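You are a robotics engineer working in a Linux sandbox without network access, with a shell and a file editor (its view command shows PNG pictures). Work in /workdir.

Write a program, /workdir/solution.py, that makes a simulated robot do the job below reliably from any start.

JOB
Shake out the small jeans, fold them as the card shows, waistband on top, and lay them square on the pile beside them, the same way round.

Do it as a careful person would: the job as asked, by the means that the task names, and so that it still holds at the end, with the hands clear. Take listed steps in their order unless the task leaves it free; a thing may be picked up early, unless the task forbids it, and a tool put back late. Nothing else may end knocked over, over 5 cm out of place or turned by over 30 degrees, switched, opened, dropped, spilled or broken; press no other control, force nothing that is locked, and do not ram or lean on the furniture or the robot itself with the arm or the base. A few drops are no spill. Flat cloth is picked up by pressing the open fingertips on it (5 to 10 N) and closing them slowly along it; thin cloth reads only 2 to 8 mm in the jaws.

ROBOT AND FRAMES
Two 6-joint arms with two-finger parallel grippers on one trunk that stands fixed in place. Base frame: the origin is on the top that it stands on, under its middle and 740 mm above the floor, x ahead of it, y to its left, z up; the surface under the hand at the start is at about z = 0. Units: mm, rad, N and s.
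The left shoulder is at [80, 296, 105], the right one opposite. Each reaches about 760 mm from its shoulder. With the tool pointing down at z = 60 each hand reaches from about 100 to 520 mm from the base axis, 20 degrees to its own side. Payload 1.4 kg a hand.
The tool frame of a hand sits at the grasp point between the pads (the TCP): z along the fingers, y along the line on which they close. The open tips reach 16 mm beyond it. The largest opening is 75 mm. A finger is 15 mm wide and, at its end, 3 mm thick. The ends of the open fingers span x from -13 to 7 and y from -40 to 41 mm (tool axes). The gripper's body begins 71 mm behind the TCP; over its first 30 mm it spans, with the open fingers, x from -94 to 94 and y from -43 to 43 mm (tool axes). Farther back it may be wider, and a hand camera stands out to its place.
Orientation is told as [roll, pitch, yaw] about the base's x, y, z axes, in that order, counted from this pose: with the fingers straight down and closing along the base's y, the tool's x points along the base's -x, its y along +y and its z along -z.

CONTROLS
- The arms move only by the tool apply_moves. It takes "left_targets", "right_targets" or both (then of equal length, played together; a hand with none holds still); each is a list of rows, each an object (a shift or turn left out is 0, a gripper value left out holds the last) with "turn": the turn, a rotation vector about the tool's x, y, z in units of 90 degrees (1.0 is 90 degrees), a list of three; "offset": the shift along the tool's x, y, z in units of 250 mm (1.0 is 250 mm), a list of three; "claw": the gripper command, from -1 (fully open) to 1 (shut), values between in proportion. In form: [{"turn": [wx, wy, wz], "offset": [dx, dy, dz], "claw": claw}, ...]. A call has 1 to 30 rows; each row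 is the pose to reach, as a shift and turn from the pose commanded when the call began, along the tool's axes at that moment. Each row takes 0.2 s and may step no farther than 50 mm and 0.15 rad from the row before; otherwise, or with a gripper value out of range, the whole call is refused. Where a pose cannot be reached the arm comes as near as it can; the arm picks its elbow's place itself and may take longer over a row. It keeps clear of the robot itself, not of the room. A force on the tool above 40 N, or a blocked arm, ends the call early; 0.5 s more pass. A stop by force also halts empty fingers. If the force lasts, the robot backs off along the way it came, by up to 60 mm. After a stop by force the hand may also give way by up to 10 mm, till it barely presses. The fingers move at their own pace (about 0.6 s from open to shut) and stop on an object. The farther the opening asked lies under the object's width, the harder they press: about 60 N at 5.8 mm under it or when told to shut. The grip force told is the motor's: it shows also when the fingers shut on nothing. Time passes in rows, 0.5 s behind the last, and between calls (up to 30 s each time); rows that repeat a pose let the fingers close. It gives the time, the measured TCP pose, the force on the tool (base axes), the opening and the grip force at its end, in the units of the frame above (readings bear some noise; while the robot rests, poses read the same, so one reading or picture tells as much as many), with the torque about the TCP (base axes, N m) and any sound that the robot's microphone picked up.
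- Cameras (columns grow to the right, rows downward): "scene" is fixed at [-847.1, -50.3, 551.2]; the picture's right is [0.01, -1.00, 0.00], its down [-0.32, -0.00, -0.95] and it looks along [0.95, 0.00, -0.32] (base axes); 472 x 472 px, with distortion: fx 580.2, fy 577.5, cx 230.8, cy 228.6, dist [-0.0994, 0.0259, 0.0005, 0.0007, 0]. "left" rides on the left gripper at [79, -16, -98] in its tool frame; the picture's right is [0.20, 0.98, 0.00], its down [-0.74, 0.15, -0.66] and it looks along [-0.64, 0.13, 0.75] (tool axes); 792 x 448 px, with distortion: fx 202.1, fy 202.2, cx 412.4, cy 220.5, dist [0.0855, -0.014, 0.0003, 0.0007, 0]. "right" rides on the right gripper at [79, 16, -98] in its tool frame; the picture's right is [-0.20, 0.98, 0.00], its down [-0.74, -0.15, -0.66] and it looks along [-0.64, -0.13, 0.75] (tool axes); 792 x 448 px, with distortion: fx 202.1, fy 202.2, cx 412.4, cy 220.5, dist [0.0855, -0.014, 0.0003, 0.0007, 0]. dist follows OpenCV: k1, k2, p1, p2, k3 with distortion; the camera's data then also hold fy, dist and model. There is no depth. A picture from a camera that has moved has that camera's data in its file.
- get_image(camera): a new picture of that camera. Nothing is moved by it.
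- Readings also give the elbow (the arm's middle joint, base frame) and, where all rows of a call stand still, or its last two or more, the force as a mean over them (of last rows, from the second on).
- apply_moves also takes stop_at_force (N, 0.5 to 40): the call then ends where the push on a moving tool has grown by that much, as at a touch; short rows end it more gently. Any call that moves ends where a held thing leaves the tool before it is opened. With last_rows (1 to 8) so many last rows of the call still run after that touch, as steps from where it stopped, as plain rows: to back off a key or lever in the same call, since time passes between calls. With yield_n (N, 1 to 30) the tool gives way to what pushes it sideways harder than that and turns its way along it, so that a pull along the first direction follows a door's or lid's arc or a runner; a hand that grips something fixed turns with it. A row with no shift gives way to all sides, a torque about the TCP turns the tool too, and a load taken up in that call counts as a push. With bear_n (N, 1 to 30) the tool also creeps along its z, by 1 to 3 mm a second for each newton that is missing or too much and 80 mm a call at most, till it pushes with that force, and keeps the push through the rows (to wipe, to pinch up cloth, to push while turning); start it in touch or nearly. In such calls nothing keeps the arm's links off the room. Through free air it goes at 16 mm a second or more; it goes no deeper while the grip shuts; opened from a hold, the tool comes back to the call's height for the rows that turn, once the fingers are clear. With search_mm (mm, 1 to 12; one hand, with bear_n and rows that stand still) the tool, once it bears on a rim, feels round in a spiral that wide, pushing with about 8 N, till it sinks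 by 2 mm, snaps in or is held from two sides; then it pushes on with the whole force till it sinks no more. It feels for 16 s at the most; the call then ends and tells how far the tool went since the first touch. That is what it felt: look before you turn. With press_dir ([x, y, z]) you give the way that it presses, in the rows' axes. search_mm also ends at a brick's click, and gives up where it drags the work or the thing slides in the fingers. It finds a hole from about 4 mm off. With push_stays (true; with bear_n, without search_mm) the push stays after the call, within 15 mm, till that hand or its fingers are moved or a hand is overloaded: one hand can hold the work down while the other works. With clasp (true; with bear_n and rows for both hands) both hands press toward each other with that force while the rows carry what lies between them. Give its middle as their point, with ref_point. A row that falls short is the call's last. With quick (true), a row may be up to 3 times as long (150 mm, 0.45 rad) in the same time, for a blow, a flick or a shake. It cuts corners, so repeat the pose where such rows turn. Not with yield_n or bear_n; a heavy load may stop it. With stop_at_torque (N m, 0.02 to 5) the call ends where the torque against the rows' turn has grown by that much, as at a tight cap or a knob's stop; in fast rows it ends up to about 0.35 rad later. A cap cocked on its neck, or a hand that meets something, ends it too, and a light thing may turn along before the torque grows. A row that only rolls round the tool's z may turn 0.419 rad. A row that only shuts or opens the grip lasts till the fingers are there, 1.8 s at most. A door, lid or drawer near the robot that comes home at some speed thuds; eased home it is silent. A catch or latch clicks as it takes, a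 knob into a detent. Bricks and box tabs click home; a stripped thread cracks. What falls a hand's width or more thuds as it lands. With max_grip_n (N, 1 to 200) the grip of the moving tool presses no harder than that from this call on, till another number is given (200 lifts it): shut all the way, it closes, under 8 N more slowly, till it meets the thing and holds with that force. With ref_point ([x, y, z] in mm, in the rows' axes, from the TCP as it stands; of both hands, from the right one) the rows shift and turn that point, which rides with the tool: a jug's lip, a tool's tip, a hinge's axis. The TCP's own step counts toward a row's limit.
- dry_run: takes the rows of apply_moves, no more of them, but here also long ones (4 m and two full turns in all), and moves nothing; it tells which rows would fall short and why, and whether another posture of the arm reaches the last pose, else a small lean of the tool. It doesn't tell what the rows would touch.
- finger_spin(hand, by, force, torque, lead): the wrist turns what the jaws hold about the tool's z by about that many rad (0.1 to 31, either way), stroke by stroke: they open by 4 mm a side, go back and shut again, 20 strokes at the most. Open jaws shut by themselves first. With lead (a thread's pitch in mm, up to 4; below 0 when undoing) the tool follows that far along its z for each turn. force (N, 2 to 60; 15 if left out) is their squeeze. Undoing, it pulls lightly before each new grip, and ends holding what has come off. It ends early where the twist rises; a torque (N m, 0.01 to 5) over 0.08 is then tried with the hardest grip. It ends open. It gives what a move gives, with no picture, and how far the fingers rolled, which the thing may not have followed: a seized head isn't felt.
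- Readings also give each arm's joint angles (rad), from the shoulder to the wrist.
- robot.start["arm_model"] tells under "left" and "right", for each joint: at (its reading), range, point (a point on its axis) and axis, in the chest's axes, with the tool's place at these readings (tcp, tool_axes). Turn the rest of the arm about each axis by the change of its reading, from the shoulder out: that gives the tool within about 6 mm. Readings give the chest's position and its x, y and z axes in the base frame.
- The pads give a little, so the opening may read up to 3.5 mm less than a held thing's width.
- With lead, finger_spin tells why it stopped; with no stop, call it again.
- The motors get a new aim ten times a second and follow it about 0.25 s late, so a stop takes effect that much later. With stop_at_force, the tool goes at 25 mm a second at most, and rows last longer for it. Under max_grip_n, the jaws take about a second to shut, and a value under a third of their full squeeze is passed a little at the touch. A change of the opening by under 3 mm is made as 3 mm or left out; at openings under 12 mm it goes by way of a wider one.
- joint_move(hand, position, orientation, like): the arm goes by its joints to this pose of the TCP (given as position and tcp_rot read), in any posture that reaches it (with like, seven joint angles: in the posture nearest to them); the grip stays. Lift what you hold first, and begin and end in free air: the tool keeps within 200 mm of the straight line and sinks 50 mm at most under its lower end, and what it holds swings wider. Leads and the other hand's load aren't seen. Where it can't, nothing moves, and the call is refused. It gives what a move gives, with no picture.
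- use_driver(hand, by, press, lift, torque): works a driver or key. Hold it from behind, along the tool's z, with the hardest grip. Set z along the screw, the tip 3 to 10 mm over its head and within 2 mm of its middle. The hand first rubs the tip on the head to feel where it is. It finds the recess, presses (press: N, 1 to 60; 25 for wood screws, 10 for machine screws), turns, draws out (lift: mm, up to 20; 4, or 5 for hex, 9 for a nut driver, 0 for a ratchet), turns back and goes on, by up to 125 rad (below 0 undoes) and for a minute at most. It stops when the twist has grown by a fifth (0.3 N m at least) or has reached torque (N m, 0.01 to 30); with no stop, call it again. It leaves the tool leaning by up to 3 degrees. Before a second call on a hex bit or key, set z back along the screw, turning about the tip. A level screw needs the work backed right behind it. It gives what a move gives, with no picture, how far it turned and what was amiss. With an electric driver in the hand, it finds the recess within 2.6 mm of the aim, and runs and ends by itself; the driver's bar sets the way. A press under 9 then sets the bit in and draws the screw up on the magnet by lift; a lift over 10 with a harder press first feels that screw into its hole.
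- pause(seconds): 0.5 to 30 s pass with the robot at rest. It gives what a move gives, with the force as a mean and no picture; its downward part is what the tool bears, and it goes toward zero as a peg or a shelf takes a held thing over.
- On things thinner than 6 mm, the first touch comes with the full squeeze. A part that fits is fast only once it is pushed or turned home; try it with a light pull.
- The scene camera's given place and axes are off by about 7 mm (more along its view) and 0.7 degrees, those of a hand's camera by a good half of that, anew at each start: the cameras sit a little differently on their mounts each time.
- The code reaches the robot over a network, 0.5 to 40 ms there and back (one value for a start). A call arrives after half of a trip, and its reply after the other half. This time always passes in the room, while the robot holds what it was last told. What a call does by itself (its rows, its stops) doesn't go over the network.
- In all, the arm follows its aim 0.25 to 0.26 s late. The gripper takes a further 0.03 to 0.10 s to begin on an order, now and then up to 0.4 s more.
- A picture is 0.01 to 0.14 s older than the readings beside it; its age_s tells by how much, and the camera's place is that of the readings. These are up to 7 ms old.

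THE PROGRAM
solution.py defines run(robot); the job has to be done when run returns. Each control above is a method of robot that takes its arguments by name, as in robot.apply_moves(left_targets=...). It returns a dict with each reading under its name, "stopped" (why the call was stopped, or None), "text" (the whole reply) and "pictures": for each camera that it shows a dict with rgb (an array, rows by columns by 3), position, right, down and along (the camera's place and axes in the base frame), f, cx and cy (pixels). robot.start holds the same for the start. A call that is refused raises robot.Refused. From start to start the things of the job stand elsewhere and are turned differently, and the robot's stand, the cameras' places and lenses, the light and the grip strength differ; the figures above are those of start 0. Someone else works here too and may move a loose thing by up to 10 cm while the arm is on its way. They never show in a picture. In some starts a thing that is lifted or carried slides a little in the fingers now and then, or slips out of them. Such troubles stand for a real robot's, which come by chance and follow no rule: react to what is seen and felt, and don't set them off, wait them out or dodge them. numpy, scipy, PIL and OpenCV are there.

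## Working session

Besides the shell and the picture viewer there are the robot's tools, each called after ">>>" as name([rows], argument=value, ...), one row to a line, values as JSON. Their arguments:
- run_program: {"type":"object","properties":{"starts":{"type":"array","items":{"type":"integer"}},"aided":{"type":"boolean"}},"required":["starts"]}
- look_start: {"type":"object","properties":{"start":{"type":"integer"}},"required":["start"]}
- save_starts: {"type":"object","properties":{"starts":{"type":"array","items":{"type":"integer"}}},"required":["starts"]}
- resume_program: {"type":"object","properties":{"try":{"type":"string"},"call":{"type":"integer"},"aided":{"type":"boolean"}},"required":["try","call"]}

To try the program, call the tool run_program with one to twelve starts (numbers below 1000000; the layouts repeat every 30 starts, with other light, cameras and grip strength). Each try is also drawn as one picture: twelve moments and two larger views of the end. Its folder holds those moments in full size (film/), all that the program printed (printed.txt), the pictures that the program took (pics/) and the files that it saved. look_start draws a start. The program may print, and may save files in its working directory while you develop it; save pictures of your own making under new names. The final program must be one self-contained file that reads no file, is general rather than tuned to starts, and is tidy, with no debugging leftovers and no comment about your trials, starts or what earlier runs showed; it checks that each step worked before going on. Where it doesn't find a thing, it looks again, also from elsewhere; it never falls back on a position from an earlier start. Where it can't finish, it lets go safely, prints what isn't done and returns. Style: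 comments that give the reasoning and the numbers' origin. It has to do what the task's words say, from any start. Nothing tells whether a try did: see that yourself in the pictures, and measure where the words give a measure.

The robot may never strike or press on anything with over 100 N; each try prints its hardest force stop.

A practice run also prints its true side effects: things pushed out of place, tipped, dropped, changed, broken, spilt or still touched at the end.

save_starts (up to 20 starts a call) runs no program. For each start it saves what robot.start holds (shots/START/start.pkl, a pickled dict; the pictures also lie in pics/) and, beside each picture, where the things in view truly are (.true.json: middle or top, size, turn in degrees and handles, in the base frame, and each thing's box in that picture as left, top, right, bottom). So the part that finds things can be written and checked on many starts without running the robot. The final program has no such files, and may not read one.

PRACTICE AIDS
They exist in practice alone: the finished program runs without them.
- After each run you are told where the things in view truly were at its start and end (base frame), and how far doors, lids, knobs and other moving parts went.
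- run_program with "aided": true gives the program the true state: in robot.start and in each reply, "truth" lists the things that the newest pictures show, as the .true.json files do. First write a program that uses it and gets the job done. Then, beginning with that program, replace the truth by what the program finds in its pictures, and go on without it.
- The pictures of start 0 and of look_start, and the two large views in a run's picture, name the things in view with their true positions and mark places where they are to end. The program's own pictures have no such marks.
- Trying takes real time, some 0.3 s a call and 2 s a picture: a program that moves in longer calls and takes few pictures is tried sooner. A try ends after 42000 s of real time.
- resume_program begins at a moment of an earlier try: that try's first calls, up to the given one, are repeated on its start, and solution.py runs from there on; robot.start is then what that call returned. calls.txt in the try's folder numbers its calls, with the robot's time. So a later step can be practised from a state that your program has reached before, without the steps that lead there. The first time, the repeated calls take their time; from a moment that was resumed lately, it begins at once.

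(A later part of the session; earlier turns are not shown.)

View /workdir/tmp/a.png

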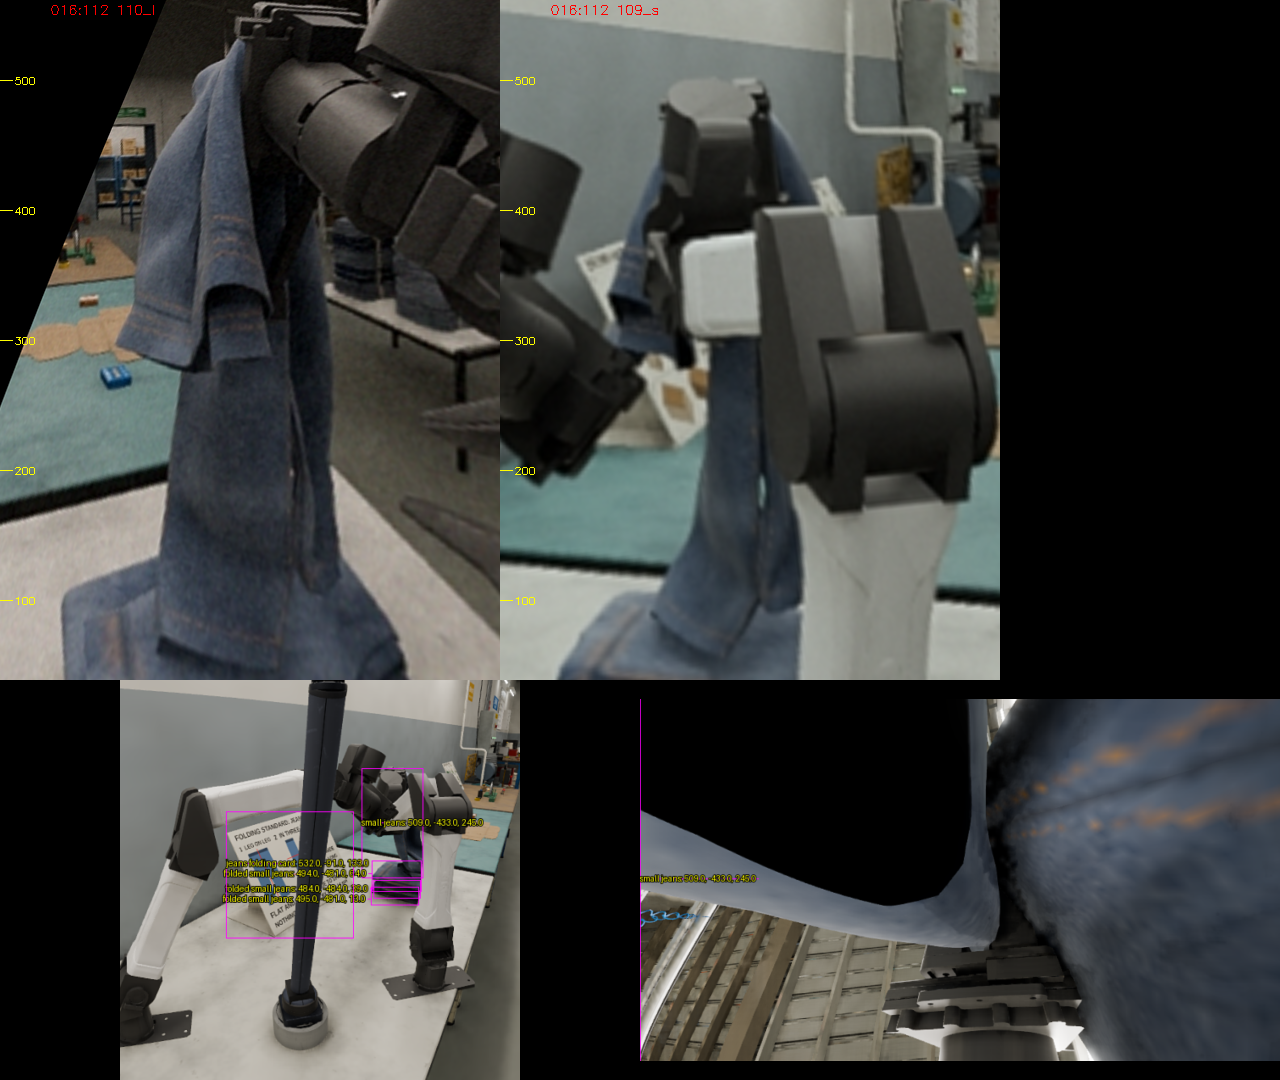

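```bash
cd /workdir; ls; ls dev; wc -l dev/*.py
```

```text
__pycache__
dev
pics
runs
shots
solution.py
start0
tmp
air.py
arm.py
base.py
base_v1.py
cal.py
crops.py
dbg.py
e1.py
e10.py
e2.py
e3.py
e4.py
e5.py
e6.py
e7.py
e8.py
e9.py
fake.py
grid.py
kin.py
last.py
mk.sh
mont.py
plan.py
r1.py
r2.py
reg.py
reg2.py
see.py
tools.py
upright.py
vis.py
   68 dev/air.py
  125 dev/arm.py
  167 dev/base.py
  143 dev/base_v1.py
   98 dev/cal.py
   12 dev/crops.py
  171 dev/dbg.py
   30 dev/e1.py
   63 dev/e10.py
   25 dev/e2.py
   27 dev/e3.py
   20 dev/e4.py
   46 dev/e5.py
   26 dev/e6.py
   22 dev/e7.py
   18 dev/e8.py
   45 dev/e9.py
   33 dev/fake.py
   17 dev/grid.py
   32 dev/kin.py
   20 dev/last.py
   11 dev/mont.py
  153 dev/plan.py
    9 dev/r1.py
   26 dev/r2.py
   59 dev/reg.py
   31 dev/reg2.py
   51 dev/see.py
   26 dev/tools.py
   12 dev/upright.py
   29 dev/vis.py
 1615 total
```

```bash
cd /workdir/dev; cat dbg.py
```

```text
import time, os, pickle
T0=time.time()
LOG=open('log.txt','w')
def log(*a):
    print(*a, file=LOG, flush=True)
CALLS=[0]; COST=[0]; SHOWN=['right']
def note(rig, tag, reply=None):
    CALLS[0]+=1
    if reply is not None:
        rig.truth=reply.get('truth') or getattr(rig,'truth',None)
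        cam=list(reply['pictures'])[0]
        if cam in SIDES: CAMS.append(dict(reply['pictures'][cam],rgb=0,side=cam,joints=rig.joints(cam))); keep_cams(rig)
        t=[t for t in reply.get('truth') or [] if t['name']=='small jeans']
        log(CALLS[0],'pic',cam,*([{k:np.round(t[0][k]).astype(int).tolist() for k in ('top_z','own_corners','neck')}] if t else []))
        return
    L = rig.last
    log(CALLS[0], tag, 't', L['t'], 'wall', round(time.time()-T0), *[f"| tip {np.round(rig.tip(s)).astype(int).tolist()} F {np.round(rig.force(s),1).tolist()} w {rig.width(s)}" for s in SHOWN], L['stopped'] or '', *[l for l in L['text'].split('\n') if 'reach' in l or 'sound' in l or 'heard' in l])
def variant():
    return int(os.getcwd().split('start')[-1].split('_')[0])//30
def true_room(rig):
    for t in rig.robot.start.get('truth') or []:
        if 'card' in t['name']:
            a=heading(np.radians(t['yaw'])); rig.room.card=(np.array(t['centre'][:2])-96.5*left_of(a),a)
        if 'folded' in t['name'] and t['centre'][2]>60:
            rig.room.pile=(np.array(t['centre'][:2]),heading(np.radians(t['yaw']+90)),123,98,77)
def jeans_truth(rig):
    return [t for t in (getattr(rig,'truth',None) or rig.robot.start['truth']) if t['name']=='small jeans'][0]
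D=np.radians
VIEWS=dict(left=[0.5,-0.4,0,-0.22,-0.25,1.9],right=[-0.35,-0.4,0,-0.22,-0.25,1.9],mid0=[0.19,-0.37,0.19,-0.15,-0.62,0.25],pile=[-0.67,0.48,-0.82,-0.52,-0.63,1.45],centre=[0.05,-0.4,0,-0.22,-0.25,1.9])
PARK_LEFT=np.array([-0.3,-0.25,-0.6,-1.75,0,0])
CAMS=[]
def keep_cams(rig):
    pickle.dump([(np.array(p['position']),{k:v for k,v in dict(moved(p,camera_error(p['side'],p['joints'],0.,0.,rig.mount[p['side']])),rgb=0).items() if k in('position','right','down','along','joints')}) for p in CAMS],open('cams.pkl','wb'))
def look(rig,name):
    rig.go('right',VIEWS[name],opening=14.); return rig.picture('right')
def heap_frame(rig):
    """maps layout-0 heap coordinates to this start's"""
    t=[t for t in rig.robot.start['truth'] if t['name']=='small jeans'][0]
    a0,b0=np.array([241.,-387]),np.array([279.,-27]); a,b=np.array(t['own_corners'][0][:2]),np.array(t['neck'][:2])
    th=bearing(b-a)-bearing(b0-a0); Rz=turn_about(2,th)[:2,:2]
    return (lambda p: b+Rz@(np.array(p[:2])-b0)), th
def shifted(side,q,d): return np.clip(reach(side,tip_of(side,q)+d,wrist_angles(q)),Q_LOW,Q_HIGH)
def shake(rig, side, d=(0,0,-70), n=3):
    q=rig.aim[side]; low=shifted(side,q,np.array(d))
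    rig.play({side:[low,low,q,q]*n+[q,q]},quick=True)
def report(side,q,tips,cost):
    log('plan cost',round(cost,1),'tip err',np.linalg.norm(tip_of(side,q)-tips,axis=1).round().astype(int).tolist())
def pinch(rig, side, q, opening=75., force=7., rows=5):
    """q[0] contact, q[1], q[2] above it"""
    low=shifted(side,q[0],22*UP); want=tip_of(side,low)
    rig.play({side:rig.way_to(side,q[2],opening=opening,floor=70)+[q[1],low,low]})
    off=np.zeros(6)
    for k in range(2):
        log('  hover err',(rig.tip(side)-want).round(1),'dq',np.degrees(rig.joints(side)-low).round(1))
        if np.linalg.norm((rig.tip(side)-want)[:2])<2.: break
        off+=0.8*(low-rig.joints(side)); rig.play({side:[low+off]*2})
    P=lambda f:pressed(side,q[0]+off,-f*UP)
    rig.play({side:[shifted(side,q[0],10*UP)+off,q[0]+off,P(force-1.5)]})
    log('  contact err',(rig.tip(side)-tip_of(side,q[0])).round(1))
    J=lambda k:pressed(side,shifted(side,q[0],fk(side,q[0])[1][:,0]*0.7*(-1)**k)+off,-force*UP)
    try: rig.play({side:[(J(k),w) for k,w in enumerate(np.linspace(opening,0,rows+1)[1:])]+[P(force)]})
    except Trouble as e:
        log('  trouble',e); rig.play({side:[(P(force),0.),P(force+1)]})
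    log('HELD',rig.width(side),'err',(rig.tip(side)-tip_of(side,q[0])).round(1))
    return rig.width(side)
LVIEWS=[[-0.6,-0.4,0,-0.22,0.25,-1.9],[-1.15,-0.4,0,-0.22,0.25,-1.9],[-1.2,-0.37,0.19,-0.15,0.62,-0.25],[-1.25,-0.45,0,-0.22,-0.25,1.9]]
def survey_left(rig,first,known):
    pics=[first]
    for q in LVIEWS:
        rig.go('left',q,opening=14.); pics.append(rig.picture('left'))
    calibrate(rig,'left',pics,known); rig.go('left',PARK_LEFT)
    pickle.dump((BIAS,SHIFT,rig.mount),open('cal.pkl','wb')); keep_cams(rig)
def survey(rig):
    first={s:dict(rig.robot.start['pictures'][s],joints=rig.joints(s),camera=s) for s in SIDES}
    rig.go('left',PARK_LEFT)
    pics=[first['right']]+[look(rig,n) for n in ('pile','right','mid0','left')]
    pics=calibrate(rig,'right',pics)
    rig.go('right',VIEWS['right'],opening=14.)
    survey_left(rig,first['left'],pics and pics[2:] or ())
    return pics
def let_go(rig, side, q, w=40):
    rig.play({side:[(rig.aim[side],w)]*3+list(q)})
def route(rig, side, knots, step=45., lean=0.):
    """knots: rows of x,y,z,closing az,tilt,wx,wy,wz,slack; returns joint path and index of each knot"""
    knots=np.array(knots,float); pts=polyline(knots,step); idx=[int(np.abs(pts-k).sum(1).argmin()) for k in knots]
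    q,c=rig.steer(side,pts[:,:3],facing(pts[:,3],pts[:,4]),pts[:,5:8],pts[:,8],free=True,lean=lean)
    R=fk(side,q)[1]; W=facing(pts[:,3],pts[:,4]); R=R@(np.eye(3) if R[0][:,1]@W[0][:,1]>0 else HALF_TURN)@turn_about(1,lean); log(' plan',round(c,1),'tip err',np.linalg.norm(tip_of(side,q)-pts[:,:3],axis=1)[idx].round().astype(int).tolist(),'x err',[int(np.degrees(np.arccos(min(1,abs(R[i][:,0]@W[i][:,0]))))) for i in idx],'tilt',[int(np.degrees(np.arctan2(R[i][:2,2]@heading(pts[i,3]),-R[i][2,2]))) for i in idx])
    return q,idx
def K(xy,z,az,tilt=0.,w=(4,.3,.3),slack=5.):
    return [xy[0],xy[1],z,az,D(tilt),*np.broadcast_to(w,3),slack]
def start_knots(g,z,az,tilt=0.):
    return [K(g,z,az,tilt,30,1),K(g,z+40,az,tilt,20,1),K(g,z+85,az,tilt,(4,1,1),4)]
def near(a,b): return b+wrap(a-b)
def waist_truth(rig):
    t=jeans_truth(rig); return [np.array(c[:2]) for c in t['own_corners'][2:]+[t['neck']]]
def guarded(f):
    def run(robot):
        try: f(robot)
        except Exception:
            import traceback; log(traceback.format_exc()); print('crash')
    return run

def glide(rig, side, knots, step=45., grip=np.eye(3), start='aim', others=None, opening=12., tag=''):
    """knots: (tip, turn, weights, slack)"""
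    pts=[np.r_[knots[0][0],np.broadcast_to(knots[0][2],3),knots[0][3]]]; turns=[knots[0][1]]; idx=[0]
    for a,b in zip(knots,knots[1:]):
        r=rotvec(a[1].T@b[1]); n=max(1,int(round(max(np.linalg.norm(np.subtract(b[0],a[0]))/step,np.linalg.norm(r)/.4))))
        pa,pb=pts[-1],np.r_[b[0],np.broadcast_to(b[2],3),b[3]]
        for k in np.arange(1,n+1)/n:
            p=pa+(pb-pa)*k; p[3:6]=pa[3:6]**(1-k)*pb[3:6]**k; pts.append(p); turns.append(a[1]@rotmat(r*k))
        idx.append(len(pts)-1)
    pts=np.array(pts); turns=np.array(turns)
    if isinstance(start,str): start=rig.aim[side]
    q,c=steer(rig.room,side,pts[:,:3],turns,pts[:,3:6],pts[:,6],start,rig.balls(OTHER[side]) if others is None else others,opening,grip)
    R=fk(side,q)[1]@grip; COST[0]=c
    log(' plan',tag,side,round(c,1),'tip err',np.linalg.norm(tip_of(side,q)-pts[:,:3],axis=1)[idx].round().astype(int).tolist(),'axes err',[np.degrees(np.arccos(np.clip((R[i]*turns[i]).sum(0),-1,1))).round().astype(int).tolist() for i in idx])
    return q,idx
def snaps(rig,*cams):
    return [rig.picture(c) for c in cams or ('scene','left','right')]
def settle(rig,side,n=2,tol=2.5,tries=2):
    """trim the aim till the joints read what was asked"""
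    want=rig.aim[side].copy()
    for k in range(tries):
        if np.linalg.norm(rig.tip(side)-tip_of(side,want))<tol: break
        rig.play({side:[rig.aim[side]+0.85*(want-rig.joints(side))]*n})
    return rig.aim[side]-want
def run_no():
    try: return int(os.getcwd().split('/')[-1][:3])
    except ValueError: return int(os.environ.get('RUN',0))
def watch(rig,side,target,place):
    """a posture whose camera looks at target from about place, target in the free upper part of the picture"""
    def cost(q):
        p,R=fk(side,q); c,A=camera_pose(side,p,R); d=A@unit(np.array(target,float)-c)
        return np.r_[(c-place)/60,(d-unit([0,-.45,1]))*10,A[0][2]*0+A[1][2]*2,max(25-rig.room.clearance(side,q,14.,rig.balls(OTHER[side]),85.,False),0)/3]
    rng=np.random.default_rng(0); best=min((least_squares(cost,rng.uniform(Q_LOW,Q_HIGH)*.5+np.array([0,0,0,-.75,0,0]),bounds=(Q_LOW,Q_HIGH),max_nfev=60) for k in range(8)),key=lambda f:f.cost)
    log(' watch',best.cost.round(1),best.x.round(2),camera_pose(side,*fk(side,best.x))[0].round()); return best.x
def hook(rig,side,edge,out,d,layers,rest,opening=None,force=7.,cap=25.,tag='hook',lean=0.,flip=None,grip=np.eye(3)):
    """edge pinch: inner fingertip stays d inside the edge, the outer one sweeps the table. rest(R, tip) gives the knots that follow."""
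    h=2.1*layers+1.5; az=bearing(out); W0=opening or min(75.,d+28.); I=at_height(edge-d*out,h)
    def at(w,F):
        th=min(np.arcsin(min(1,h/w)),D(cap)); R=facing(az,-th); return I+R[:,1]*w/2+UP*.5,R@F@turn_about(1,-lean)
    plans=[]
    for F in (np.eye(3),HALF_TURN) if flip is None else (flip,):
        p,R=at(W0,F); pe,Re=at(2.1*layers*1.5,F)
        plans.append((glide(rig,side,[(p+85*UP,R,(4,1,1),4),(p+40*UP,R,20,1),(p,R,30,1),(pe,Re,30,1),(pe+45*UP,Re,5,2)]+rest(F),start=None,tag=tag),COST[0],F))
    (q,i),_,F=min(plans,key=lambda a:a[1])
    ws=np.arange(W0,0,-8.)[1:]; poses=[at(max(w+3,2.1*layers*1.5),F) for w in ws]
    qs,_=steer(rig.room,side,[a[0] for a in poses],[a[1] for a in poses],60,.5,q[i[2]],None,12.)
    rig.play({side:rig.way_to(side,q[0],opening=W0,floor=70)+[q[i[1]]]+[shifted(side,q[i[2]],22*UP)]*2})
    off=settle(rig,side,tol=2.); c=q[i[2]]
    rig.play({side:[shifted(side,c,10*UP)+off,c+off,pressed(side,c+off,-(force-1)*UP)]})
    log('  contact err',(rig.tip(side)-tip_of(side,c)).round(1)); rig.picture(side)
    J=lambda k,a:pressed(side,shifted(side,a,fk(side,a)[1][:,0]*0.7*(-1)**k)+off,-force*UP)
    rows=[(J(k,a),w) for k,(a,w) in enumerate(zip(qs,ws))]+[(J(len(qs),qs[-1]),0.),J(len(qs)+1,qs[-1])]
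    try: rig.play({side:rows})
    except Trouble as e:
        log('  trouble',e); rig.play({side:[(rows[-2][0],0.),rows[-1]]})
    log('HELD',rig.width(side),'err',(rig.tip(side)-tip_of(side,qs[-1])).round(1)); rig.picture(side)
    return q[i[3]:],[k-i[3] for k in i[5:]]

def resumed(robot,name,aims,opening=(75.,14.)):
    rig=Rig(robot); d='/workdir/runs/'+name; b,sh,m=pickle.load(open(d+'/cal.pkl','rb')); BIAS.update(b); SHIFT.update(sh); rig.mount.update(m if isinstance(m,dict) else {'right':m})
    st=pickle.load(open('/workdir/shots/%d/start.pkl'%(int(name.split('start')[1])%30),'rb')); rig.first=st
    import json
    class R: start={'truth':[t for c in ('scene','left','right') for t in json.load(open('/workdir/shots/%d/pics/000_%s.true.json'%(int(name.split('start')[1])%30,c)))['things']]}
    rig.robot=R; true_room(rig); rig.robot=robot
    for s,q,w in zip(SIDES,aims,opening):
        rig.opening[s]=w
        if 'fake' not in os.getcwd(): rig.aim[s]=np.array(q,float); rig.sent[s]=as_read(s,rig.aim[s])
    return rig
```

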